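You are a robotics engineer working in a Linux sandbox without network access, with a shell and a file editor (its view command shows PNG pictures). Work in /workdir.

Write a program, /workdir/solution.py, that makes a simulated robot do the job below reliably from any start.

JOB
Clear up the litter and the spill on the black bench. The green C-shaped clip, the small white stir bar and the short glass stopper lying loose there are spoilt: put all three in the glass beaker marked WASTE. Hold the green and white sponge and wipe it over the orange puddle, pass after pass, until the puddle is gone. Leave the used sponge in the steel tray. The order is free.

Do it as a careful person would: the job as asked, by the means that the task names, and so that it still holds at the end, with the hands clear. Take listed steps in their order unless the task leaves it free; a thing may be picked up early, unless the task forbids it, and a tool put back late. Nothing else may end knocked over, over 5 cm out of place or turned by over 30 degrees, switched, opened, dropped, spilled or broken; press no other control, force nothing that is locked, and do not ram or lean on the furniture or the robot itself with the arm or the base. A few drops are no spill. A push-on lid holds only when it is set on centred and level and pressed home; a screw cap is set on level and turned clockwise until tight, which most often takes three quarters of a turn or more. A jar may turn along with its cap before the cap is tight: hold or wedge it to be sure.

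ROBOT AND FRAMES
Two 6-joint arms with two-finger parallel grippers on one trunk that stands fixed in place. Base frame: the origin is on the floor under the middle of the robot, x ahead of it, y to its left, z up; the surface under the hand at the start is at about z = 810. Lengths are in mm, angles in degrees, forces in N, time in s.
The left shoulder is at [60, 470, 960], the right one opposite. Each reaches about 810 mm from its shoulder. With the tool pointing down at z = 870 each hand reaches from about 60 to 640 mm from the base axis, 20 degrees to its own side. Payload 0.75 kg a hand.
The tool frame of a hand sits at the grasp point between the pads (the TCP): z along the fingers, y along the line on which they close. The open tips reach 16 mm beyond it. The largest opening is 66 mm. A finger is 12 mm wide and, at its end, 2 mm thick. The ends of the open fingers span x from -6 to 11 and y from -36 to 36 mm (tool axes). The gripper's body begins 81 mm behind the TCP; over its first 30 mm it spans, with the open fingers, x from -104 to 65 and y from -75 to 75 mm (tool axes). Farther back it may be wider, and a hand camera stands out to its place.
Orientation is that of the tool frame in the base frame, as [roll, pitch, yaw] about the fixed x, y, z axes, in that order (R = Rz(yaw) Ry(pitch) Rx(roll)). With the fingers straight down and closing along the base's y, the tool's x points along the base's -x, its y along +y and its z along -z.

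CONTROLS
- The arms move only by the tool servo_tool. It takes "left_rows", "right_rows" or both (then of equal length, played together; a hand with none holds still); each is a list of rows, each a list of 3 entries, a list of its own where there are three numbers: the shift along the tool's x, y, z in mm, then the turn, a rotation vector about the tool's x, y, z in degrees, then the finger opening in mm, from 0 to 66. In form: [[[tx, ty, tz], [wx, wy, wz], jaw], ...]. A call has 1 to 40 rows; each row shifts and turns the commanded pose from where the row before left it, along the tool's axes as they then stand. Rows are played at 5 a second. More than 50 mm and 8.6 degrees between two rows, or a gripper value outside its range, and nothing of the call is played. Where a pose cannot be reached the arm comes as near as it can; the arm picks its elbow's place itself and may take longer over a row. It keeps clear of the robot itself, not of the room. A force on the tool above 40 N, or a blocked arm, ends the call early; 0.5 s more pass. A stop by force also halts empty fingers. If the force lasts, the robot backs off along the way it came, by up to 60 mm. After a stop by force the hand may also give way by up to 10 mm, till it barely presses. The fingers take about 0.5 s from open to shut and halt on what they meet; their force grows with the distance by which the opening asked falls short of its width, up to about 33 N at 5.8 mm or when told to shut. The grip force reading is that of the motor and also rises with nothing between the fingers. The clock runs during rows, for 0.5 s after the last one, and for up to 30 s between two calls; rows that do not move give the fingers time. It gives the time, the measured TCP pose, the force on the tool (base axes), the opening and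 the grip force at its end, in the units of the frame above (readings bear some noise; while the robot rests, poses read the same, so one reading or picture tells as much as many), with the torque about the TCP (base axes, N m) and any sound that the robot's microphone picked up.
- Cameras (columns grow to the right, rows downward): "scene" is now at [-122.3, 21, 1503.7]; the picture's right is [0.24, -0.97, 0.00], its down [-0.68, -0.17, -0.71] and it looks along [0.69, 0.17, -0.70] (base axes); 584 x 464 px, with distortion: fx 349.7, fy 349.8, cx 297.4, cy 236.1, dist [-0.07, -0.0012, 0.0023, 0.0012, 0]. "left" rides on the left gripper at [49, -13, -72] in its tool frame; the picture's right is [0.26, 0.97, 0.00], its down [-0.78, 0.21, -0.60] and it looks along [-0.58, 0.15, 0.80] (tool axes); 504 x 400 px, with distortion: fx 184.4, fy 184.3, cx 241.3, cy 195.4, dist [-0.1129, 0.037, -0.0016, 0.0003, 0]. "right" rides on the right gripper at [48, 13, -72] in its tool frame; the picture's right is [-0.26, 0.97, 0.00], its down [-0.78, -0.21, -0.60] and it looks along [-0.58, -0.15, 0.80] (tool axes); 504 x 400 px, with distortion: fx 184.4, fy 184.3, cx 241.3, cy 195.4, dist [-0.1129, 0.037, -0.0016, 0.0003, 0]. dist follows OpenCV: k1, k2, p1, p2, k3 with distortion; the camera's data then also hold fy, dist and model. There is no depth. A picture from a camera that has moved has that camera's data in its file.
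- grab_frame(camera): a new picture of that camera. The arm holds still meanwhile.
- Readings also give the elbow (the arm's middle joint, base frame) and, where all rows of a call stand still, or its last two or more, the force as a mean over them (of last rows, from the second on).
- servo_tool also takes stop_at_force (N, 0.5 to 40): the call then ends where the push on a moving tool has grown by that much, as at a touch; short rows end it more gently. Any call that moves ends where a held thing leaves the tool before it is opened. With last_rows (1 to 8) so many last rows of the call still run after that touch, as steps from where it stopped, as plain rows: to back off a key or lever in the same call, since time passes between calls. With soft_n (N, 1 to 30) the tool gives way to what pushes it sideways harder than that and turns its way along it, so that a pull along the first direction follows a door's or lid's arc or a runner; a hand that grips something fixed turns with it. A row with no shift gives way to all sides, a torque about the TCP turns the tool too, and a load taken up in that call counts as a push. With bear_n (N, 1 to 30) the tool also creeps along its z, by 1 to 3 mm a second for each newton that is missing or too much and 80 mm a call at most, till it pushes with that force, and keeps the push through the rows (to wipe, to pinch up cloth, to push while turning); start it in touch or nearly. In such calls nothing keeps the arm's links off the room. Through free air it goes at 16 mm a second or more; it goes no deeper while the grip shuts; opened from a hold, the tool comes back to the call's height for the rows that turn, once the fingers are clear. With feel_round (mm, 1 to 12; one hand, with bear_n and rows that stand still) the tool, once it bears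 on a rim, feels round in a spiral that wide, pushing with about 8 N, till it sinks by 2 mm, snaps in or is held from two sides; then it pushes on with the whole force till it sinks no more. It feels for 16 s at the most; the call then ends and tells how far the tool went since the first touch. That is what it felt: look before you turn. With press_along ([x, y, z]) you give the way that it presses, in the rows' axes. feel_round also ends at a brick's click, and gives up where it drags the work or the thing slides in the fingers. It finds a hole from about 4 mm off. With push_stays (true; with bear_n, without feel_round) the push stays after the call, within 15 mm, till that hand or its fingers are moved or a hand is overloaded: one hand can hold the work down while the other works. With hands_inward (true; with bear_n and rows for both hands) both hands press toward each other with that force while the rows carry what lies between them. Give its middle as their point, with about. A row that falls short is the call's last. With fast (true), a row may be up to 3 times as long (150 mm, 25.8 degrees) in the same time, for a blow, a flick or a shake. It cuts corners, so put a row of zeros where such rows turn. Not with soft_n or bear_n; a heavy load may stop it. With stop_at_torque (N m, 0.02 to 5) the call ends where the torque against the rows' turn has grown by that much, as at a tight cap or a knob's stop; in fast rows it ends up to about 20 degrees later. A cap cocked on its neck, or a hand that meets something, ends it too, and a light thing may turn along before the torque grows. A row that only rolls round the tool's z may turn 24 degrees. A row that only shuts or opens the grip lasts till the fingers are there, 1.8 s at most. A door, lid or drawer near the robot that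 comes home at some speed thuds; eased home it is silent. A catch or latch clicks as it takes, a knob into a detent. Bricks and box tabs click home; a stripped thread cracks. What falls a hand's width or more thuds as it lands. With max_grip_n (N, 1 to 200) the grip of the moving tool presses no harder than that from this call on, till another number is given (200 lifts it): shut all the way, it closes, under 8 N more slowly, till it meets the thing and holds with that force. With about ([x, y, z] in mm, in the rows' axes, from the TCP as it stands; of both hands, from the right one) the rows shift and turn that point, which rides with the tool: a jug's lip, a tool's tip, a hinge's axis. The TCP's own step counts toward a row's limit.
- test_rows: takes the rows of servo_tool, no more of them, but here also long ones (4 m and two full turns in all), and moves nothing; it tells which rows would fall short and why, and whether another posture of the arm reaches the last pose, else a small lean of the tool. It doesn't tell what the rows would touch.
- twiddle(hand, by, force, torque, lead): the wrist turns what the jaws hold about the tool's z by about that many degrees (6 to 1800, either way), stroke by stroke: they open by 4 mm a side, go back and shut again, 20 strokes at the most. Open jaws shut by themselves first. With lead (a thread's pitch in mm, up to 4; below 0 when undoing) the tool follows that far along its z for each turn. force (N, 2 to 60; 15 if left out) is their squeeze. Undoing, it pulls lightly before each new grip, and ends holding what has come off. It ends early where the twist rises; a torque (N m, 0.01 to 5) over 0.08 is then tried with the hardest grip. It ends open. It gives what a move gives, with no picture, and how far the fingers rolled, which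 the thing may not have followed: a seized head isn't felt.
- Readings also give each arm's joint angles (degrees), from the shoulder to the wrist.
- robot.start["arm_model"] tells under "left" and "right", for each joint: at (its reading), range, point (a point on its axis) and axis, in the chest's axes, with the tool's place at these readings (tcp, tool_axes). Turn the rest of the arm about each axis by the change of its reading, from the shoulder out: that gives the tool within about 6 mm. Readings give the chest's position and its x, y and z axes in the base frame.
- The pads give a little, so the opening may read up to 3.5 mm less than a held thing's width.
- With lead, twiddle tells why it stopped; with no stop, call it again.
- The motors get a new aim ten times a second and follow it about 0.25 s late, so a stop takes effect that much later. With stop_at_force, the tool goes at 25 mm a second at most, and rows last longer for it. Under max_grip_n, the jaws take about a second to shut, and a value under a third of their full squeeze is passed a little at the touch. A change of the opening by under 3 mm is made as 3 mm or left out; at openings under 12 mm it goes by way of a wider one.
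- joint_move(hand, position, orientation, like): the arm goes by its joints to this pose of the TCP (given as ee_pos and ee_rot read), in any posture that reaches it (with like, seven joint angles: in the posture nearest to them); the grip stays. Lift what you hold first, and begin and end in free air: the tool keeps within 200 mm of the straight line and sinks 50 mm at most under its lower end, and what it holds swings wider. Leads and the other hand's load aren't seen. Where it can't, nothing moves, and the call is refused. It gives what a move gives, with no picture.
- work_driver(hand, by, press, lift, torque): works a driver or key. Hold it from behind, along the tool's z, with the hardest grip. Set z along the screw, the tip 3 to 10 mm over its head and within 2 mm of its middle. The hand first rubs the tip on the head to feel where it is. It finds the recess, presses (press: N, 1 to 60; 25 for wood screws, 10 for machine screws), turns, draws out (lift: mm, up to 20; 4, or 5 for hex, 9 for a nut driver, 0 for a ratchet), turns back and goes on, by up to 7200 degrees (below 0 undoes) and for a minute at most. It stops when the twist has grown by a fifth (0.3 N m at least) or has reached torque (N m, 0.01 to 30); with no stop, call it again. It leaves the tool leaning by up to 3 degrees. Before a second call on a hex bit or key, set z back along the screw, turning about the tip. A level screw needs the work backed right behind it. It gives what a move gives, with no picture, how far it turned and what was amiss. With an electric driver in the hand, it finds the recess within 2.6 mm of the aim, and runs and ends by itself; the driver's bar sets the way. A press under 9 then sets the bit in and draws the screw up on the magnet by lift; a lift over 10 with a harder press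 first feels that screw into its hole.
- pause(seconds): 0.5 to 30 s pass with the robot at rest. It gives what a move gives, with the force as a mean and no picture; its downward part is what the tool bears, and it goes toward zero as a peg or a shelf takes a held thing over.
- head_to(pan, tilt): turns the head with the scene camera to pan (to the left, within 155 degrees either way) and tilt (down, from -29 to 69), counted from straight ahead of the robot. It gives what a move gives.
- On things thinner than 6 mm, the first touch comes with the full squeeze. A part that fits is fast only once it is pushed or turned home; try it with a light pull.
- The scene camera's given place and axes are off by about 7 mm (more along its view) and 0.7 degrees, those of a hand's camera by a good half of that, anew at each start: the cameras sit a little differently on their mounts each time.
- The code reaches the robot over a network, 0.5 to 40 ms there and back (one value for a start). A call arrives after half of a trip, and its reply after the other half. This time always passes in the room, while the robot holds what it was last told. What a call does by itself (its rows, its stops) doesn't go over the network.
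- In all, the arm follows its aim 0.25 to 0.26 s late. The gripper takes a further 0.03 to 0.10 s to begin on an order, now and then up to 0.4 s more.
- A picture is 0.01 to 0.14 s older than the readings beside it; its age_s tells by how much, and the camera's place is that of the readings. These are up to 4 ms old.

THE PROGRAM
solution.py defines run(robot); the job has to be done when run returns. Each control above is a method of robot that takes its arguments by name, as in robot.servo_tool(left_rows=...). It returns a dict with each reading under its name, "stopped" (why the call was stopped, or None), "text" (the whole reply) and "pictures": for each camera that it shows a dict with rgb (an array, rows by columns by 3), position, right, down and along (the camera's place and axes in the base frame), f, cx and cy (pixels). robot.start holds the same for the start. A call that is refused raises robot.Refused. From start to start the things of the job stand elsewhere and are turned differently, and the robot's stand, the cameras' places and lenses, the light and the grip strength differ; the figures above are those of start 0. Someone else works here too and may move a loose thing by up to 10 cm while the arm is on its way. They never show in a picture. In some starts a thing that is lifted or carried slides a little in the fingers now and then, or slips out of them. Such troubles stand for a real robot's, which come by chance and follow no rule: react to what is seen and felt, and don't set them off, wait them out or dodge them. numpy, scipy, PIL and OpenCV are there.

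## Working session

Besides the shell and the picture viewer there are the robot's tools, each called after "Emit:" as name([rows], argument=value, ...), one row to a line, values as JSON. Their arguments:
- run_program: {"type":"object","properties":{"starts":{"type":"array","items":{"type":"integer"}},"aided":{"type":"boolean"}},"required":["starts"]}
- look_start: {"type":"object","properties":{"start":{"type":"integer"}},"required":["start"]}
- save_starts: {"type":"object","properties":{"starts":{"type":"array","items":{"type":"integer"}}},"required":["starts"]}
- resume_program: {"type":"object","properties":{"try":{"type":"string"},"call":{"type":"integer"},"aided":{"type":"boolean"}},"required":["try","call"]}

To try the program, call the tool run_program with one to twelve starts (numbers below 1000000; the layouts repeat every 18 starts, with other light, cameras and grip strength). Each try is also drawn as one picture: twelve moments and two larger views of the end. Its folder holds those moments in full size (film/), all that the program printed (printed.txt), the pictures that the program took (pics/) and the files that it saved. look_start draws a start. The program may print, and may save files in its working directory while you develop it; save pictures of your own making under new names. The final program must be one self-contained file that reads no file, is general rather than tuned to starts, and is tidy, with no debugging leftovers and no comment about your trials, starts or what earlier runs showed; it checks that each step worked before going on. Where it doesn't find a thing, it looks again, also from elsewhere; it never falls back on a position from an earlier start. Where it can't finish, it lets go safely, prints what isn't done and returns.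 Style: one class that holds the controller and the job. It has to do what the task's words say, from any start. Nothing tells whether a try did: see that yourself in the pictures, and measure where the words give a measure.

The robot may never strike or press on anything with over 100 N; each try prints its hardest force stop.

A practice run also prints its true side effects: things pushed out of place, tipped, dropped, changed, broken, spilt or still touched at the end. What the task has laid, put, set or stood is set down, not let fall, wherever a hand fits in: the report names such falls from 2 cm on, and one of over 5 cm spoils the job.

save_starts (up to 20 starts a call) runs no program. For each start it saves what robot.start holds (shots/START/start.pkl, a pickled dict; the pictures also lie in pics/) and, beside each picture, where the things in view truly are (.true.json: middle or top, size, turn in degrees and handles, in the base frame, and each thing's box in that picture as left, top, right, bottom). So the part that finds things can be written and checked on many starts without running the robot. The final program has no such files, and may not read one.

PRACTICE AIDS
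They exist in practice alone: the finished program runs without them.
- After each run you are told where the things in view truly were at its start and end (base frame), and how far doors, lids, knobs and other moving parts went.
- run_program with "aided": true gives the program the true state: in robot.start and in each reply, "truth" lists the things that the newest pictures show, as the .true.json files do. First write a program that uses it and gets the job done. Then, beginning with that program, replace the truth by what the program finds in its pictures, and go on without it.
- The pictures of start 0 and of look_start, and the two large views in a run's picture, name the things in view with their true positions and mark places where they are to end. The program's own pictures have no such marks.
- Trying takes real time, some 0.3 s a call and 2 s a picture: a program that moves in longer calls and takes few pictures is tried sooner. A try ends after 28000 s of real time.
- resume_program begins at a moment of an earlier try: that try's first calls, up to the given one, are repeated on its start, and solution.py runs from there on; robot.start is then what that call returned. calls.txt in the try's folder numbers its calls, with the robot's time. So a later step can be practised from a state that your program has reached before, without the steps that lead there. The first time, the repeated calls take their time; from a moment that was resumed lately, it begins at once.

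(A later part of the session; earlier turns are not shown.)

View /workdir/runs/010_start5/film.png

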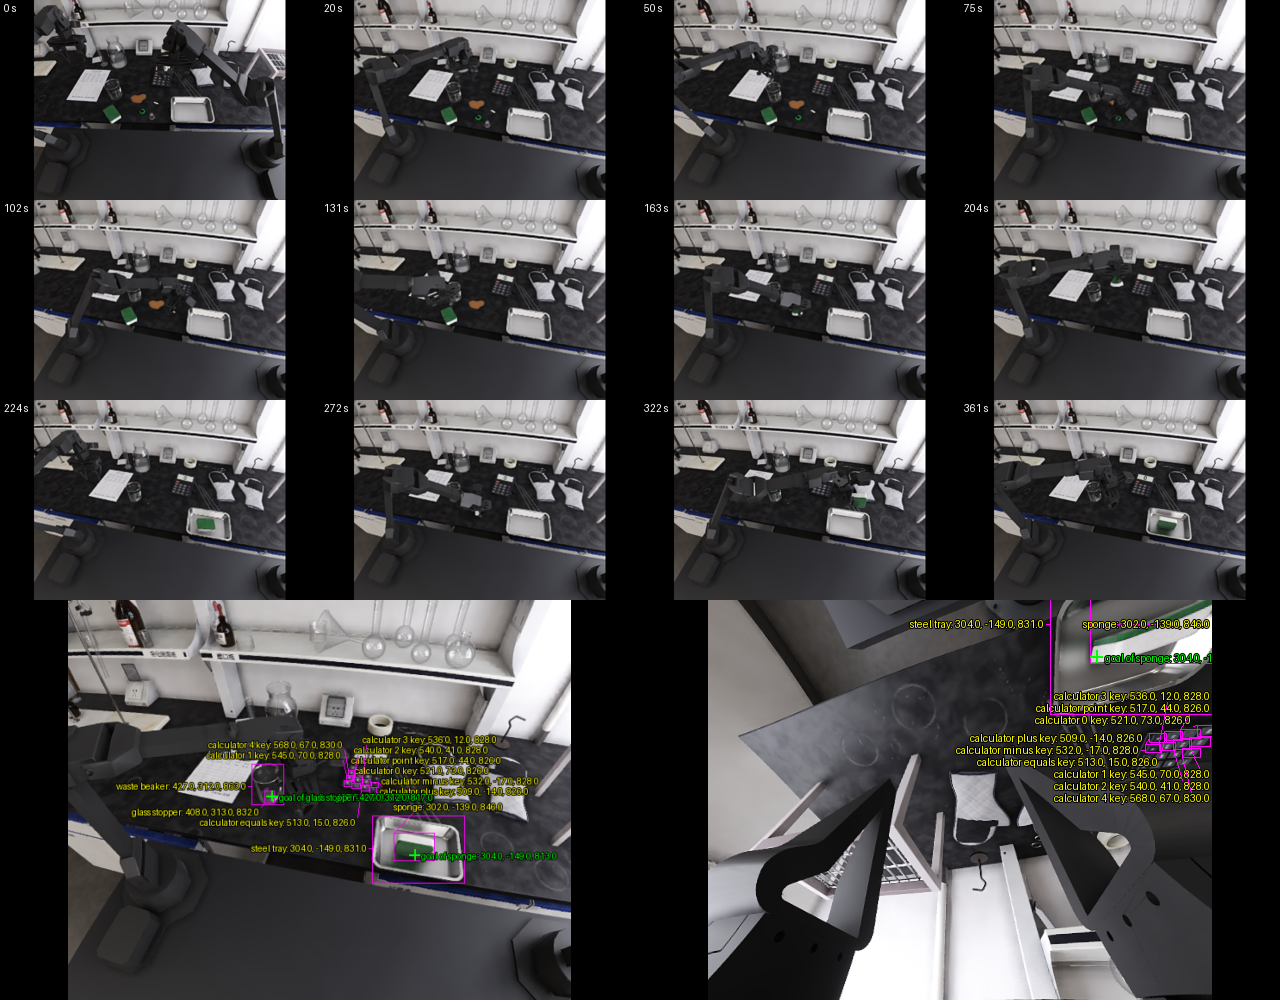

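```bash
cd /workdir && ls && cat build.sh && cat core.py
```

```text
ana.py
arm.py
build.sh
cleaner.py
core.py
dev.py
errfit.py
errmodel.py
final.py
fingerfit.py
lg.py
log.txt
mont.py
my
p2.py
p3.py
p4.py
pics
pnp0.py
probe_lib.py
replay.py
runs
shapes.py
shots
solution.py
start0
t_scene.py
tail.py
tools_sum.py
x1.py
#!/bin/sh
cd /workdir
cat core.py arm.py cleaner.py > final.py
if [ "$1" = final ]; then cp final.py solution.py; else cat final.py tail.py $1 > solution.py; fi
python3 -c "import ast;ast.parse(open('solution.py').read())"
"""Clears three bits of litter into the waste beaker, wipes up the puddle and
leaves the sponge in the steel tray. Lengths are in mm, angles in degrees."""
from itertools import groupby, product
from types import SimpleNamespace

import cv2
import numpy as np
from scipy.ndimage import gaussian_filter, map_coordinates
from scipy.optimize import least_squares
from scipy.spatial import cKDTree
from scipy.spatial.transform import Rotation

BENCH = 810.0
UP = np.array([0.0, 0.0, 1.0])
TIP = np.array([2.0, 0.0, 16.0])        # between the finger ends, in the tool frame
OPEN = 66.0


# ---------------------------------------------------------------- geometry

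def turn(vector):
    """Rotation matrix of a rotation vector in degrees."""
    return Rotation.from_rotvec(np.asarray(vector, float), degrees=True).as_matrix()


def heading(yaw):
    return np.array([np.cos(np.radians(yaw)), np.sin(np.radians(yaw))])


def bearing(vector):
    return float(np.degrees(np.arctan2(vector[1], vector[0])))


def wrap(angle, period=360.0):
    return (angle + period / 2) % period - period / 2


def ring(radius, z, count=24):
    return np.c_[radius * heading(np.arange(count) * 360 / count).T, np.full(count, z)]


def slab(length, width, corner, z):
    """Outline of a level rectangle with round corners."""
    arc = ring(corner, z)
    arc[:, :2] += np.sign(arc[:, :2].round(6)) * [length / 2 - corner, width / 2 - corner]
    return arc


def placed(points, xy, yaw):
    """Points of a thing that rests on the bench at xy, turned by yaw."""
    return points @ turn(UP * yaw).T + [xy[0], xy[1], BENCH]


def lying(points, tilt=90.0):
    """An upright shape laid down along its x axis."""
    points = points @ turn([0, tilt, 0]).T
    return points - [(points[:, 0].min() + points[:, 0].max()) / 2, 0, points[:, 2].min()]


STOPPER = np.vstack([ring(15.7, 1), ring(15.7, 6), ring(10, 36)])
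SHAPES = {
    "stir bar": lying(np.vstack([ring(4 * np.sin(a), side * (11 + 4 * np.cos(a)), 12)
                                 for a in (0.0, 0.6, 1.1, np.pi / 2) for side in (-1, 1)])),
    "clip": np.vstack([ring(15.2, z)[3:-2] for z in (0, 12)]),
    "stopper": STOPPER,
    "sponge": np.vstack([slab(92.5, 62.5, 6, z) for z in (26, 32)]),
    "tray": slab(232, 172, 22, 41),
}
RIM_RADIUS, RIM_HEIGHT, BEAKER_RADIUS = 41.0, 105.0, 36.0
# The height at which each thing is measured in a picture.
LEVELS = {"stopper": 14, "clip": 6, "stir bar": 4, "sponge": 31, "puddle": 0, "beaker": RIM_HEIGHT, "tray": 41}

# Edges of a finger that the hand camera sees against the background: (x, y from
# the finger's face, z) at either end, and the number of points taken along it.
FINGER_EDGES = [((-23.3, 5.7, -42), (-2.8, 0.1, 16), 14),
                ((-2.8, 0.1, 16), (7.1, 0.1, 16), 4),
                ((7.1, 1.6, 16), (12.7, 14.1, -12), 9)]
# Corners of a finger's cross-section from its end to its root: z, two of x, two of y.
FINGER_SECTIONS = np.array([(-55, -28, 34, 6, 28), (-32, -20, 24, 4, 22), (-12, -13, 15, 3, 14), (16, -3, 7, 0, 2)])
FINGER = np.array([[np.interp(z, *FINGER_SECTIONS.T[[0, column]]) for column in (x, y, 0)]
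                   for z in np.linspace(-55, 16, 11) for x in (1, 2) for y in (3, 4)])


def finger_points(width, side):
    return (FINGER + [0, width / 2, 0]) * [1, side, 1]


# ---------------------------------------------------------------- pictures

def project(view, points):
    """Pixels of points given in the frame in which the view's pose is known."""
    local = (np.asarray(points, float) - view.position) @ view.axes
    depth = np.maximum(local[..., 2], 1e-3)
    x, y = local[..., 0] / depth, local[..., 1] / depth
    k1, k2, p1, p2, k3 = view.dist
    r2 = x * x + y * y
    near = np.minimum(r2, 4.0)
    gain = 1 + near * (k1 + near * (k2 + near * k3))
    x, y = (x * gain + 2 * p1 * x * y * (r2 < 4) + p2 * (r2 + 2 * x * x) * (r2 < 4),
            y * gain + p1 * (r2 + 2 * y * y) * (r2 < 4) + 2 * p2 * x * y * (r2 < 4))
    return np.stack([x * view.focal[0] + view.centre[0], y * view.focal[1] + view.centre[1]], -1)


def cast(view, points, z):
    """Where the camera's rays through the points meet the level z."""
    rays = np.asarray(points, float) - view.position
    return view.position[:2] + rays[..., :2] * (z - view.position[2]) / rays[..., 2:]


def grain_at(view, xy, height=0.0):
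    """The size of a pixel at a place."""
    return np.linalg.norm(np.r_[xy, BENCH + height] - view.position) / view.focal[0]


def make_view(picture):
    rgb = np.ascontiguousarray(picture["rgb"], np.uint8)
    axes = np.array([picture["right"], picture["down"], picture["along"]], float).T
    free = np.zeros(rgb.shape[:2], np.uint8)
    free[2:-2, 2:-2] = 1
    return SimpleNamespace(rgb=rgb, free=free, position=np.array(picture["position"], float),
                           axes=Rotation.from_matrix(axes).as_matrix(),
                           focal=(picture["f"], picture.get("fy", picture["f"])),
                           centre=(picture["cx"], picture["cy"]),
                           dist=np.array(picture.get("dist", np.zeros(5)), float))


def top_view(view, z, low, high, step):
    """The picture redrawn on the level z: rows run along x, columns along y."""
    xs, ys = (np.arange(low[i], high[i], step) for i in (0, 1))
    grid = np.stack(np.meshgrid(xs, ys, [z], indexing="ij"), -1)[:, :, 0]
    pixels = np.clip(project(view, grid), -9, 9999).astype(np.float32)
    rgb = cv2.remap(view.rgb, pixels, None, cv2.INTER_LINEAR).astype(np.float32)
    free = cv2.remap(view.free, pixels, None, cv2.INTER_NEAREST)
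    fringe = cv2.erode(free, np.ones((7, 7), np.uint8), borderValue=0) == 0
    return SimpleNamespace(rgb=cv2.GaussianBlur(rgb, (0, 0), 0.9), free=free > 0, fringe=fringe,
                           xy=grid[..., :2], step=step, z=z)


def disc(top, diameter):
    size = int(diameter / top.step) // 2 * 2 + 1
    return cv2.getStructuringElement(cv2.MORPH_ELLIPSE, (size, size))


def patch(top, mask):
    """Size, middle and outline of a mask, and where the outline borders on the unseen."""
    edge = mask & ~(cv2.erode(mask.astype(np.uint8), np.ones((3, 3), np.uint8), borderValue=0) > 0)
    return SimpleNamespace(mask=mask, area=mask.sum() * top.step ** 2, middle=top.xy[mask].mean(0),
                           outline=top.xy[edge], cut=top.fringe[edge])


def blobs(top, mask, least, most=np.inf):
    """The connected patches of a mask whose area lies between least and most."""
    count, labels, stats, _ = cv2.connectedComponentsWithStats((mask & top.free).astype(np.uint8))
    return [patch(top, labels == label) for label in range(1, count)
            if least <= stats[label, cv2.CC_STAT_AREA] * top.step ** 2 <= most]


def grow(top, mask, by):
    return cv2.dilate(mask.astype(np.uint8), disc(top, 2 * by)) > 0


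def close_gaps(top, mask, width):
    return cv2.morphologyEx(mask.astype(np.uint8), cv2.MORPH_CLOSE, disc(top, width)) > 0


def greenness(top):
    red, green, blue = cv2.split(top.rgb)
    excess = green - np.maximum(red, blue)
    return np.where(excess > 6 + 0.12 * green, excess, 0)


def orangeness(top):
    red, green, blue = cv2.split(top.rgb)
    excess = red - blue
    return np.where((excess > 12 + 0.22 * red) & (red > 1.08 * green) & (green > blue), excess, 0)


def bench_level(top, values):
    """What the values are on the bare bench under every point, things taken out."""
    if not top.free.any():
        return values
    usual = np.percentile(values[top.free], 40)
    level = np.full_like(values, usual)
    bare = top.free & (values < 2.2 * usual + 10)
    for _ in range(3):
        weight = cv2.GaussianBlur(bare.astype(np.float32), (0, 0), 12 / top.step)
        level = (cv2.GaussianBlur(values * bare, (0, 0), 12 / top.step) + 0.02 * usual) / (weight + 0.02)
        bare = top.free & (values < 1.3 * level + 6)
    return level


def paleness(top):
    """By how much every point is whiter than the bench or the puddle under it."""
    white = top.rgb.min(2)
    level = bench_level(top, white)
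    orange = orangeness(top) > 0
    if orange.sum() * top.step ** 2 > 50:
        level = np.where(grow(top, orange, 2 * top.step), np.maximum(level, np.median(white[orange])), level)
    pale = white - level
    return np.where((pale > 7 + 0.25 * level) & ~grow(top, greenness(top) > 0, 2 * top.step), pale, 0)


def trimmed(top, blob, strength, share):
    """The patch without its faint fringe, so that blur does not make it larger."""
    strong = blob.mask & (strength > share * np.percentile(strength[blob.mask], 85))
    return patch(top, strong)


def fit_outline(view, top, blob, shape, yaws):
    """Lays a shape on the bench so that it looks like the patch.

    Both are compared by how far they reach in 48 directions. Gives the place,
    the turn, by how much the patch is larger, and the remaining misfit."""
    ways = heading(np.arange(48) * 7.5)
    reach = blob.outline @ ways
    seen = ~(blob.cut[:, None] & (reach > reach.max(0) - top.step)).any(0)
    if seen.sum() < 20:
        return None
    reach = reach.max(0) + top.step / 2

    def misfit(guess):
        drawn = cast(view, placed(shape, guess[:2], guess[2]), top.z)
        return ((drawn @ ways).max(0) + guess[3] - reach)[seen]

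    def residual(guess):
        return np.r_[misfit(guess), guess[3] * (0.2 if seen.all() else 2.0), 1e-4 * guess[2]]

    best = min((least_squares(residual, [*blob.middle, yaw, 0.0], loss="soft_l1", max_nfev=25)
                for yaw in yaws), key=lambda fit: fit.cost).x
    return SimpleNamespace(xy=best[:2], yaw=best[2], grown=best[3], whole=bool(seen.all()),
                           misfit=float(np.sqrt(np.mean(misfit(best) ** 2))), area=blob.area,
                           grain=grain_at(view, best[:2]))


def long_axis(top, blob):
    return bearing(np.linalg.eigh(np.cov(top.xy[blob.mask].T))[1][:, 1])


def gap_side(top, blob):
    """The way in which the clip's opening faces."""
    points = top.xy[blob.mask]
    return bearing((points.min(0) + points.max(0)) / 2 - points.mean(0))


def find_things(view, name, low, high):
    """All that looks like the named thing within a rectangle of the bench."""
    step = float(np.clip(0.55 * grain_at(view, (low + high) / 2), 0.4, 1.6))
    top = top_view(view, BENCH + LEVELS[name], low, high, step)
    found = []
    if name in ("sponge", "clip"):
        strength = greenness(top)
        for blob in blobs(top, close_gaps(top, strength > 0, 3), 60):
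            if (blob.area > 1800) == (name == "sponge"):
                blob = trimmed(top, blob, strength, 0.4)
                yaw = long_axis(top, blob) if name == "sponge" else gap_side(top, blob)
                found.append(fit_outline(view, top, blob, SHAPES[name], [yaw]))
    else:
        strength = paleness(top)
        for blob in blobs(top, close_gaps(top, strength > 0, 4), 100, 2500):
            peak = np.percentile(strength[blob.mask], 85)
            blob = trimmed(top, blob, strength, 0.45 if name == "stir bar" else 0.15)
            fit = fit_outline(view, top, blob, SHAPES[name], [long_axis(top, blob)])
            if fit:
                fit.peak = peak
            found.append(fit)
    return [fit for fit in found if fit]


def find_puddle(view, low, high):
    top = top_view(view, BENCH, low, high, 1.5)
    strength = orangeness(top)
    found = [trimmed(top, blob, strength, 0.5) for blob in blobs(top, strength > 0, 800)]
    return [SimpleNamespace(xy=blob.middle, yaw=0.0, points=top.xy[blob.mask], area=blob.area,
                            whole=not blob.cut.any(), grain=grain_at(view, blob.middle)) for blob in found]


def find_wet(view, spill):
    """The points on and round a spill that still have a tinge of its colour."""
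    top = top_view(view, BENCH, spill.min(0) - 60, spill.max(0) + 60, 1.5)
    red, _, blue = cv2.split(cv2.GaussianBlur(top.rgb, (0, 0), 1.5))
    tinge = (red - blue) / (red + blue + 20)
    near = cKDTree(spill).query(top.xy)[0] < 40
    wet = blobs(top, near & (tinge > np.median(tinge[top.free]) + 0.05), 20)
    return np.vstack([top.xy[blob.mask] for blob in wet] + [np.zeros((0, 2))])


def find_tray(view, low, high):
    top = top_view(view, BENCH + LEVELS["tray"], low, high, 1.6)
    white = top.rgb.min(2)
    bright = (white > 35 + 2 * np.percentile(white[top.free], 25)).astype(np.uint8)
    bright = cv2.morphologyEx(bright, cv2.MORPH_OPEN, disc(top, 6)) > 0
    found = [fit_outline(view, top, blob, SHAPES["tray"], [long_axis(top, blob)])
             for blob in blobs(top, bright, 12000, 50000)]
    return [fit for fit in found if fit]


def ridges(top, width):
    """How far thin bright lines stand out, from 0 to 1."""
    grey = top.rgb.min(2)
    under = cv2.morphologyEx(grey, cv2.MORPH_OPEN, disc(top, width))
    return np.clip((grey - under) / (14 + 0.35 * under), 0, 1) * top.free


def circle_score(top, lines, radius, width):
    """For every point, how much of a circle round it is drawn in the lines."""
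    span = np.arange(-int((radius + 3 * width) / top.step), int((radius + 3 * width) / top.step) + 1)
    off = np.hypot(*np.meshgrid(span, span)) * top.step - radius
    on, beside = (np.abs(off) < width / 2) * 1.0, (np.abs(off - 1.8 * width) < width / 2) * 1.0
    kernel = (on / on.sum() - beside / beside.sum()).astype(np.float32)
    return cv2.filter2D(lines, -1, kernel, borderType=cv2.BORDER_CONSTANT)


def fit_rim(top, lines, xy, width):
    """Fits a circle to the brightest line near the rim that is expected round xy."""
    ways = heading(np.arange(72) * 5.0).T
    circle = np.r_[xy, RIM_RADIUS]
    for span in (2 * width, width):
        radii = circle[2] + np.arange(-span, span, 0.25)
        points = circle[:2] + ways[:, None] * radii[:, None]
        cells = np.moveaxis((points - top.xy[0, 0]) / top.step, -1, 0)
        grey = map_coordinates(top.rgb.min(2), cells, order=1)
        best = (np.arange(len(ways)), (grey * np.hanning(len(radii)) ** 0.3).argmax(1))
        drawn = map_coordinates(lines, cells, order=1)[best] > 0.4
        if drawn.sum() < 12:
            return None
        rim = points[best][drawn]
        fit = least_squares(lambda c: np.r_[np.linalg.norm(rim - c[:2], axis=1) - c[2], c[2] - RIM_RADIUS],
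                            circle, loss="cauchy", f_scale=0.3 * width)
        circle = fit.x
    share = float((np.abs(fit.fun[:-1]) < 0.5 * width).sum() / len(ways))
    return SimpleNamespace(xy=circle[:2], yaw=0.0, grown=circle[2] - RIM_RADIUS, share=share, whole=share > 0.5)


def find_beaker(view, low, high):
    """Places that show a bright rim above a round foot, the likeliest first."""
    grain = grain_at(view, (low + high) / 2, RIM_HEIGHT)
    step, width = float(np.clip(0.6 * grain, 0.7, 1.5)), 2.5 + 0.8 * grain
    foot, rim = (top_view(view, BENCH + z, low - 55, high + 55, step) for z in (2, RIM_HEIGHT))
    lines = ridges(rim, 5 + 3 * grain)
    score = (circle_score(rim, lines, RIM_RADIUS, width)
             + 0.6 * circle_score(foot, ridges(foot, 8 + 4 * grain), BEAKER_RADIUS - 2, 1.5 * width))
    found = []
    for _ in range(3):
        peak = np.unravel_index(score.argmax(), score.shape)
        fit = fit_rim(rim, lines, rim.xy[peak], width)
        if fit:
            fit.score, fit.grain = float(score[peak]), grain
            found.append(fit)
        score[np.linalg.norm(rim.xy - rim.xy[peak], axis=2) < 30] = -1
    return found
```

```bash
cd /workdir && cat arm.py
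```

```text
# ---------------------------------------------------------------- the arm

SHOULDER = np.array([60.0, 470.0, 960.0])
WRIST = 200.0                           # from the wrist to the TCP
EASY_REACH, FULL_REACH = 560.0, 585.0   # from the shoulder to the wrist
JOINTS = [0, 1, 3, 4, 5, 6]
# Expected size of what is calibrated: the six joints' offsets, turn and shift
# of the hand, turn and shift of the head camera.
SPREADS = np.r_[1.5, 1, 1, 4, 2, 1.5, [0.4] * 3, [1.0] * 3, [0.6] * 3, [6.0] * 3]


def box_edges(xs, ys, z):
    """Points round a rectangle, at most 15 mm apart."""
    along_x, along_y = (np.linspace(low, high, (high - low) // 15 + 2) for low, high in (xs, ys))
    return [(x, y, z) for x in along_x for y in along_y if x in xs or y in ys]


HAND_BODY = np.array(box_edges((-28, 32), (-75, 75), -76) + box_edges((32, 65), (-35, 10), -62)
                     + box_edges((-104, -40), (-25, 25), -105) + box_edges((-40, 35), (-32, 32), -150))


def hand_points(width):
    return np.vstack([finger_points(width, -1), finger_points(width, 1), HAND_BODY])


def read_pose(reading, hand="left"):
    return (np.array(reading[hand + "_ee_pos"], float),
            Rotation.from_euler("xyz", reading[hand + "_ee_rot"], degrees=True).as_matrix())


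def outward(point):
    """The heading from the shoulder to a point."""
    return bearing(np.asarray(point)[:2] - SHOULDER[:2])


def pointing(yaw, lean=0.0, toward=None):
    """Fingers down and closing across the heading yaw, their ends leant toward a heading."""
    way = heading(yaw if toward is None else toward)
    return turn(lean * np.array([way[1], -way[0], 0])) @ turn(UP * yaw) @ np.diag([-1.0, 1, -1])


def tips_at(xy, height, rotation):
    """The pose that puts the finger ends at a height over a place on the bench."""
    return np.array([xy[0], xy[1], BENCH + height]) - rotation @ TIP, rotation


def raised(pose, by):
    return pose[0] + UP * by, pose[1]


def stretch(pose):
    return np.linalg.norm(pose[0] - WRIST * pose[1][:, 2] - SHOULDER)


def within_reach(xy, height, rotation):
    """Like tips_at, but leaning outward as far as the arm needs to get there with ease."""
    for lean in range(0, 44, 4):
        pose = tips_at(xy, height, pointing(0, lean, outward(xy)) @ pointing(0).T @ rotation)
        if stretch(pose) < EASY_REACH + 10:
            break
    return pose


def swing_and_yaw(pose):
    """An orientation as a lean and a yaw, the yaw within half a turn of outward."""
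    axis = np.cross(-UP, pose[1][:, 2])
    size = np.linalg.norm(axis)
    swing = axis / max(size, 1e-9) * np.degrees(np.arctan2(size, -pose[1][2, 2]))
    yaw = bearing(-(turn(-swing) @ pose[1])[:, 0])
    return np.r_[swing, outward(pose[0]) + wrap(yaw - outward(pose[0]))]


def poses_between(start, goal, stride):
    """A straight way that never winds the wrist through its stop."""
    first, last = swing_and_yaw(start), swing_and_yaw(goal)
    angle = np.linalg.norm((last - first)[:3]) + abs((last - first)[3])
    count = int(max(np.linalg.norm(goal[0] - start[0]) / stride, angle / 7.5)) + 1
    poses = []
    for share in np.arange(count + 1) / count:
        angles = first + share * (last - first)
        poses.append((start[0] + share * (goal[0] - start[0]), turn(angles[:3]) @ pointing(angles[3])))
    return poses


def rows_through(poses, jaw):
    return [[(a[1].T @ (b[0] - a[0])).tolist(),
             Rotation.from_matrix(a[1].T @ b[1]).as_rotvec(degrees=True).tolist(), float(jaw)]
            for a, b in zip(poses, poses[1:])]


def posture(reading, model):
    """The hand's pose as it is read, and the direction and a point of every joint's axis."""
    rotation, shift, axes, points = np.eye(3), np.zeros(3), [], []
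    for joint in JOINTS:
        axis, point = np.array(model["axis"][joint]), model["point"][joint] + UP * SHOULDER[2]
        axes.append(rotation @ axis)
        points.append(rotation @ point + shift)
        step = turn(axis * (reading["left_joint angles"][joint] - model["at"][joint]))
        shift, rotation = shift + rotation @ (point - step @ point), rotation @ step
    return (*read_pose(reading), np.array(axes), np.array(points))


def true_pose(stance, errors):
    """Where the hand is in a posture, or in a stack of them, given the arm's errors."""
    position, rotation, axes, points = stance
    position, rotation = position + rotation @ errors[9:12], rotation @ turn(errors[6:9])
    for joint in reversed(range(6)):
        step, point = turn(axes[..., joint, :] * errors[joint]), points[..., joint, :]
        position, rotation = point + np.einsum("...ij,...j", step, position - point), step @ rotation
    return position, rotation


def clearance(points, obstacles):
    """Least distance of points from upright cylinders given as rows of x, y, radius, top."""
    beside = np.linalg.norm(points[:, None, :2] - obstacles[:, :2], axis=2) - obstacles[:, 2]
    above = points[:, None, 2] - obstacles[:, 3]
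    outside = np.hypot(np.maximum(beside, 0), np.maximum(above, 0))
    return float(np.min(np.where(outside > 0, outside, np.maximum(beside, above)), initial=99.0))


def room_round(pose, points, obstacles):
    return clearance(points @ pose[1].T + pose[0], obstacles)


def awkwardness(pose, points, obstacles):
    """What speaks against a pose: a stretched arm, a wound wrist, and things close to the hand."""
    reach = max(stretch(pose), stretch(raised(pose, 50)))
    winding = abs(swing_and_yaw(pose)[3] - outward(pose[0]))
    room = room_round(pose, points, obstacles)
    return (max(reach - EASY_REACH, 0) + 20 * max(reach - FULL_REACH, 0) + 0.02 * winding
            + 2 * max(winding - 125, 0) + 0.5 * max(20 - room, 0) + 8 * max(6 - room, 0))


def finger_edges(width):
    """Points on the fingers' outlines, and the outlines' direction at each."""
    points, ways = [], []
    for side in (-1, 1):
        for start, end, count in FINGER_EDGES:
            start, end = ((np.array(e, float) + [0, width / 2, 0]) * [1, side, 1] for e in (start, end))
            points += [start + share * (end - start) for share in (np.arange(count) + 0.5) / count]
            ways += [side * (end - start)] * count
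    return np.array(points), np.array(ways)


def fit_mount(views, mount):
    """The camera's pose in the hand from pictures of the fingers, and the share of edges that fit."""
    def pixels(view, points, change):
        view.position, view.axes = mount[0] + change[:3], turn(change[3:]) @ mount[1]
        return project(view, points)

    def misfit(change, edges):
        return np.concatenate([((pixels(view, points, change) - found) * across).sum(1)
                               for view, points, found, across in edges])

    change, total = np.zeros(6), 0
    for span in (22, 12, 6, 3):
        edges, total, steps = [], 0, np.arange(-span, span, 0.25)
        for view in views:
            points, ways = finger_edges(view.width)
            expected = pixels(view, points, change)
            across = (pixels(view, points + 0.01 * ways, change) - expected)[:, ::-1] * [1, -1]
            across /= np.linalg.norm(across, axis=1)[:, None]
            line = expected[:, None] + across[:, None] * steps[:, None]
            grey = map_coordinates(gaussian_filter(view.rgb.mean(2), 0.6), [line[..., 1], line[..., 0]], order=1)
            slope = np.gradient(grey, axis=1)
            found, sharp = expected + across * steps[slope.argmax(1)][:, None], slope.max(1) > 3
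            edges.append((view, points[sharp], found[sharp], across[sharp]))
            total += len(points)
        change = least_squares(lambda c: np.r_[misfit(c, edges) / 0.4, c[:3] / 3, c[3:] / 0.3],
                               change, loss="soft_l1").x
    share = (np.abs(misfit(change, edges)) < 0.8).sum() / total
    return (mount[0] + change[:3], turn(change[3:]) @ mount[1]), share
```

```bash
cd /workdir && sed -n 1,330p cleaner.py
```

```text
# ---------------------------------------------------------------- the job

# How each thing is taken: the fingers' opening, the height of their ends, the
# widths that a good hold may have, and the thing's own height.
GRIPS = {"stopper": SimpleNamespace(opening=38.0, height=18.0, widths=(14, 36), top=36.0),
         "clip": SimpleNamespace(opening=44.0, height=2.5, widths=(8, 34), top=12.0),
         "stir bar": SimpleNamespace(opening=28.0, height=1.2, widths=(3, 12), top=8.0),
         "sponge": SimpleNamespace(opening=OPEN, height=10.0, widths=(8, 60), top=32.0)}
LITTER = ["stopper", "clip", "stir bar"]
GRIP_FORCE = 13.0
BEAKER_LEAN = 14.0                                     # keeps the hand off what stands behind the beaker
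TRAY_FLOOR, TRAY_DEPTH = np.array([170.0, 110.0]), 3.0
ZONE = np.array([[190.0, -330.0], [700.0, 600.0]])     # the part of the bench that is searched
TRAVEL = 175.0                                         # height of the finger ends between places
LOOKOUTS = [((380, 220), 235, -20), ((400, 180), 175, -70), ((400, 220), 195, 40),
            ((330, 20), 175, -60), ((300, 340), 175, -30), ((480, 90), 175, -40),
            ((500, 380), 175, -10), ((260, 160), 175, -55)]
# By how much a thing's patch is usually larger than its shape, the play in that, and the most misfit.
LIKENESS = {"stir bar": (0.7, 1.5, 0.7), "clip": (1.3, 2.5, 1.6), "stopper": (1.3, 2.8, 1.5),
            "sponge": (0.0, 3.5, 2.0), "tray": (1.5, 8.0, 3.0)}


def sightings_of(view, name, low, high, leeway=1.0):
    """The places in a rectangle of the bench that pass for the named thing, each with a merit."""
    if name == "beaker":
        found = [fit for fit in find_beaker(view, low, high) if fit.score > 0.33 and abs(fit.grown) < 4 * leeway]
        merits = [fit.score * fit.share for fit in found]
    elif name == "puddle":
        found = find_puddle(view, low, high)
        merits = [fit.area / 5000 for fit in found]
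    else:
        found = find_tray(view, low, high) if name == "tray" else find_things(view, name, low, high)
        usual, play, rough = LIKENESS[name]
        merits = [1 - (np.hypot((fit.grown - usual) / play, fit.misfit / rough) / leeway) ** 2 for fit in found]
    for fit, merit in zip(found, merits):
        fit.merit = merit * (1.0 if fit.whole else 0.5)
    return [fit for fit in found if fit.merit > 0]


class BenchCleaner:
    """Does the job with the left arm, and calibrates that arm from what it sees on the way."""

    def __init__(self, robot):
        self.robot = robot
        self.reading = robot.start
        self.model = robot.start["arm_model"]["left"]
        view, (position, rotation) = make_view(robot.start["pictures"]["left"]), read_pose(robot.start)
        self.mount = rotation.T @ (view.position - position), rotation.T @ view.axes
        self.errors = np.zeros(len(SPREADS))
        self.marks = []         # places on the bench that have been seen
        self.rays = []          # the sightings of these marks
        self.things = {}        # the newest sighting of each thing
        self.spill = None       # the points that the puddle covered when it was first seen
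        self.jaw = OPEN
        self.held = None        # what the hand has taken, where, and its outline in the tool frame
        self.done = set()

    # ------------------------------------------------------------ moving

    def pose(self):
        return true_pose(posture(self.reading, self.model), self.errors)

    def play(self, rows, hand="left", **options):
        """Plays rows and tells whether they ran to their end."""
        for first in range(0, len(rows), 40):
            self.reading = self.robot.servo_tool(**{hand + "_rows": rows[first:first + 40]}, **options)
            if self.reading["stopped"]:
                return False
        return True

    def still(self, count):
        return [[[0, 0, 0], [0, 0, 0], float(self.jaw)]] * count

    def step(self, goal, stride=40.0, rest=1, **options):
        """Moves the hand by as much as it is away from a pose."""
        read, true = read_pose(self.reading), self.pose()
        aim = goal[0] + read[0] - true[0], read[1] @ true[1].T @ goal[1]
        return self.play(rows_through(poses_between(read, aim, stride), self.jaw) + self.still(rest), **options)

    def miss(self, goal):
        """By how much the hand is off a pose: sideways, in height and in angle."""
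        position, rotation = self.pose()
        off = position + rotation @ TIP - goal[0] - goal[1] @ TIP
        return np.linalg.norm(off[:2]), off[2], np.degrees(Rotation.from_matrix(rotation @ goal[1].T).magnitude())

    def move(self, goal, within=15.0):
        for _ in range(4):
            self.step(goal)
            aside, above, angle = self.miss(goal)
            if max(aside, abs(above)) < within and angle < 4:
                return
        if max(aside, abs(above)) > 2 * within:
            raise RuntimeError("the arm does not get where it is sent")

    def rise(self):
        position, rotation = self.pose()
        tips = position + rotation @ TIP
        if tips[2] < BENCH + TRAVEL - 25:
            self.step((position + UP * min(80.0, BENCH + TRAVEL + 15 - tips[2]), rotation), stride=25.0)
            self.move(within_reach(tips[:2], TRAVEL, rotation), 25.0)

    def travel(self, xy, rotation, height=TRAVEL):
        """Goes up, and over everything to a place."""
        self.rise()
        self.move(within_reach(xy, height, rotation))

    def sink(self, goal, heights):
        """Comes down to a pose in stages, each making up for the lag of the one before.

        Tells whether the hand got there without meeting something."""
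        for height in heights:
            self.step(raised(goal, height), stride=15.0)
        for _ in range(3):
            if self.miss(goal)[1] < 0.7 or self.reading["left_force"][2] > 15:
                break
            self.step(goal)
        return self.miss(goal)[1] < 2.0

    def set_jaw(self, opening, **options):
        """Opens or shuts the fingers, and waits till they stand still."""
        self.jaw = opening
        for _ in range(5):
            before = self.reading["left_width"]
            self.play(self.still(3), **options)
            if min(abs(self.reading["left_width"] - width) for width in (before, opening)) < 1.5:
                break

    def park_right_arm(self):
        start, goal = read_pose(self.reading, "right"), (np.array([300.0, -440.0, 1150.0]), pointing(0))
        if start[0][1] > -400:
            self.play(rows_through(poses_between(start, goal, 40.0), OPEN), "right")

    # ------------------------------------------------------------ seeing

    def look(self, camera="left"):
        view = make_view(self.robot.grab_frame(camera=camera)["pictures"][camera])
        view.given, view.width = (view.position, view.axes), self.reading["left_width"]
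        view.stance = posture(self.reading, self.model) if camera == "left" else None
        self.aim(view)
        position, rotation = self.pose()
        parts = [finger_points(view.width, side) for side in (-1, 1)] + ([self.held.points] if self.held else [])
        for part in parts:
            hidden = project(view, part @ rotation.T + position)
            cv2.fillConvexPoly(view.free, cv2.convexHull(np.clip(hidden, -999, 1999).astype(np.int32)), 0)
        return view

    def camera_pose(self, stance, given, errors):
        if stance is None:
            return given[0] + errors[15:18], turn(errors[12:15]) @ given[1]
        position, rotation = true_pose(stance, errors)
        return position + rotation @ self.mount[0], rotation @ self.mount[1]

    def aim(self, view):
        view.position, view.axes = self.camera_pose(view.stance, view.given, self.errors)

    def calibrate_mount(self):
        """Finds how the camera sits on the hand, from the fingers held up against the wall."""
        fits = []
        for position, yaw in (((400, 300, 1060), 0), ((400, 150, 1060), -20), ((400, 420, 1060), 10)):
            self.move((np.array(position, float), pointing(yaw, 65)), 25.0)
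            views = []
            for opening in (40.0, OPEN):
                self.set_jaw(opening)
                views.append(self.look())
            fits.append(fit_mount(views, self.mount))
            if fits[-1][1] > 0.7:
                break
        self.mount = max(fits, key=lambda fit: fit[1])[0]

    def add_ray(self, view, name, fit, mark):
        """Keeps a sighting for the calibration; with no mark given, it starts a new one."""
        level = BENCH + LEVELS[name]
        if mark is None:
            mark = len(self.marks)
            self.marks.append(np.array(fit.xy))
        ray = (np.r_[fit.xy, level] - view.position) @ view.axes
        if fit.whole and name != "tray":
            spread = (0.2 + 0.3 * np.linalg.norm(ray) / view.focal[0]) * (1 if name in ("clip", "stir bar") else 1.6)
            self.rays.append(SimpleNamespace(view=view, mark=mark, level=level, spread=spread,
                                             way=ray / np.linalg.norm(ray)))
        fit.view, fit.mark, fit.level, fit.ray = view, mark, level, ray
        return mark

    def calibrate(self):
        """Finds the errors of the arm and the head with which all sightings of each mark agree."""
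        by_hand = [ray for ray in self.rays if ray.view.stance is not None]
        by_head = [ray for ray in self.rays if ray.view.stance is None]
        if not by_hand:
            return
        stances = [np.array(part) for part in zip(*(ray.view.stance for ray in by_hand))]
        givens = [np.array([ray.view.given[part] for ray in by_head]).reshape(shape)
                  for part, shape in ((0, (-1, 3)), (1, (-1, 3, 3)))]
        marks, levels, spreads, ways = (np.array([getattr(ray, key) for ray in by_hand + by_head])
                                        for key in ("mark", "level", "spread", "way"))
        known = np.ravel(self.marks)

        def residual(guess):
            errors, places = guess[:len(SPREADS)], guess[len(SPREADS):]
            positions, axes = (np.concatenate(part) for part in zip(self.camera_pose(stances, None, errors),
                                                                    self.camera_pose(None, givens, errors)))
            local = np.einsum("ni,nij->nj", np.c_[places.reshape(-1, 2)[marks], levels] - positions, axes)
            off = local - ways * np.linalg.norm(local, axis=1)[:, None]
            return np.r_[np.ravel(off / spreads[:, None]), errors / SPREADS, (places - known) / 200]

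        best = least_squares(residual, np.r_[self.errors, known], loss="soft_l1", max_nfev=60).x
        self.errors, self.marks = best[:len(SPREADS)], list(best[len(SPREADS):].reshape(-1, 2))
        for fit in self.things.values():
            self.aim(fit.view)
            fit.xy = cast(fit.view, fit.view.position + fit.view.axes @ fit.ray, fit.level)

    def calibrate_roughly(self, views):
        """A first calibration, from the things that nothing else can be taken for."""
        marks = {}
        for view in views:
            for name in ("sponge", "clip", "puddle", "beaker"):
                fits = [fit for fit in sightings_of(view, name, *ZONE, leeway=2.5) if fit.whole
                        and (name not in marks or np.linalg.norm(fit.xy - self.marks[marks[name]]) < 90)]
                if fits:
                    marks[name] = self.add_ray(view, name, max(fits, key=lambda fit: fit.merit), marks.get(name))
        self.calibrate()
        self.marks, self.rays = [], []

    def overview(self):
        """A picture from the head, with the arm out of the way."""
        self.travel((300, 450), pointing(0), 250)
        return self.look("scene")

    def agree(self, views, name):
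        """The sightings of a thing at the place on which the views agree best."""
        fits = []
        for view in views:
            if name not in view.found:
                view.found[name] = sightings_of(view, name, *ZONE)
            fits += [(view, fit) for fit in view.found[name]]
        near = 25.0 if name == "tray" else 8.0
        groups = [[(view, fit) for view, fit in fits if np.linalg.norm(fit.xy - seed.xy) < near] for _, seed in fits]
        groups = [group for group in groups if len(group) > 1 or name in ("sponge", "puddle", "tray")]
        return max(groups, key=lambda group: sum(fit.merit for _, fit in group), default=[])

    def survey(self, wanted):
        """Looks over the bench, and from more and more places while a wanted thing is missing."""
        views = [self.overview()]
        for count, (xy, height, yaw) in enumerate(LOOKOUTS, 1):
            self.travel(xy, pointing(yaw), height)
            views.append(self.look())
            if count == 3 and not self.rays:
                self.calibrate_roughly(views)
            for view in views:
                self.aim(view)
                view.found = getattr(view, "found", {})
            if count >= 3 and all(self.agree(views, name) for name in wanted):
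                break
        for name in LEVELS:
            group, mark = self.agree(views, name), None
            self.things.pop(name, None)
            for view, fit in sorted(group, key=lambda pair: pair[1].merit / pair[1].grain):
                mark = self.add_ray(view, name, fit, mark)
                self.things[name] = fit
        self.calibrate()
        return views

    def sight(self, view, name, span):
        """Looks for a thing in a view, round where it was. Tells how far it is from there, or None."""
        before = self.things[name]
        fits = sightings_of(view, name, before.xy - span, before.xy + span)
        if not fits:
            return None
        fit = max(fits, key=lambda fit: fit.merit - np.linalg.norm(fit.xy - before.xy) / 200)
        moved = np.linalg.norm(fit.xy - before.xy)
        self.add_ray(view, name, fit, before.mark if moved < 5 else None)
        self.things[name] = fit
        self.calibrate()
        return moved

    # ------------------------------------------------------------ choosing poses

    def obstacles(self, but):
        """Everything that is known to stand on the bench but one thing, as upright cylinders."""
        rows = [np.zeros((0, 4))]
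        for name, fit in self.things.items():
            if name in (but, "puddle"):
                continue
            if name == "beaker":
                posts, radius, top = np.zeros((1, 3)), RIM_RADIUS + 4, RIM_HEIGHT + 2
            elif name == "sponge":
                posts, radius, top = np.array([(x, y, 0) for x in (-32, 0, 32) for y in (-17, 17)]), 19, 33
            elif name == "tray":
                posts, radius, top = np.array(box_edges((-106, 106), (-76, 76), 0)), 12, 43
            else:
                posts, radius, top = np.zeros((1, 3)), 17, GRIPS[name].top
            rows.append(np.c_[placed(posts, fit.xy, fit.yaw)[:, :2], [(radius, BENCH + top)] * len(posts)])
        return np.vstack(rows)

    def plan_grasp(self, name):
        """The best height and orientation for taking a thing."""
        fit, grip, obstacles = self.things[name], GRIPS[name], self.obstacles(name)
        if name == "sponge":
            costs = {lean: self.plan_rest(lean)[0] for lean in range(0, 33, 4)}
            choices = [(costs[lean], pointing(fit.yaw + twist, lean)) for lean in costs for twist in (0, 180)]
        elif name == "stopper":
            choices = [(abs(lean - BEAKER_LEAN), pointing(yaw, lean))
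                       for yaw in range(0, 360, 15) for lean in (0, 7, BEAKER_LEAN, 22, 30)]
        else:
            leans = [(0, 0)] + [(lean, outward(fit.xy) + side) for lean in (8, 16, 24, 32) for side in (0, -60, 60)]
            choices = [(0.5 * abs(askew) + 0.4 * lean, pointing(fit.yaw + twist + askew, lean, toward))
                       for twist in (0, 180) for askew in (0, -15, 15, -30, 30) for lean, toward in leans]
        points, plans = hand_points(grip.opening), []
        for cost, rotation in choices:
            height = max(grip.height, abs(rotation[2, 1]) * grip.opening / 2 + abs(rotation[2, 0]) * 5 + 0.8)
            cost += awkwardness(tips_at(fit.xy, height, rotation), points, obstacles) + 4 * (height - grip.height)
            plans.append((cost, height, rotation))
        return min(plans, key=lambda plan: plan[0])[1:]

    def plan_rest(self, lean):
        """The cost, place and orientation of setting the sponge in the tray, held with this lean."""
        tray, plans = self.things["tray"], []
        frame = turn(UP * tray.yaw)[:2, :2]
        for along, across, twist in product(range(-35, 36, 7), (-12, 0, 12), range(-40, 41, 8)):
            xy, yaw = tray.xy + frame @ (along, across), outward(tray.xy) + twist
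            corners = (placed(SHAPES["sponge"], xy, yaw)[:, :2] - tray.xy) @ frame
            spare = (TRAY_FLOOR / 2 - np.abs(corners)).min()
            reach = stretch(tips_at(xy, GRIPS["sponge"].height, pointing(yaw, lean)))
            plans.append((2 * max(15 - spare, 0) + max(reach - EASY_REACH, 0) + 20 * max(reach - FULL_REACH, 0)
                          + 0.3 * lean + 0.02 * abs(along), xy, pointing(yaw, lean)))
        return min(plans, key=lambda plan: plan[0])

    def plan_lanes(self, wet):
        """Arcs about the shoulder that take the sponge over the wet points and touch nothing else.
```

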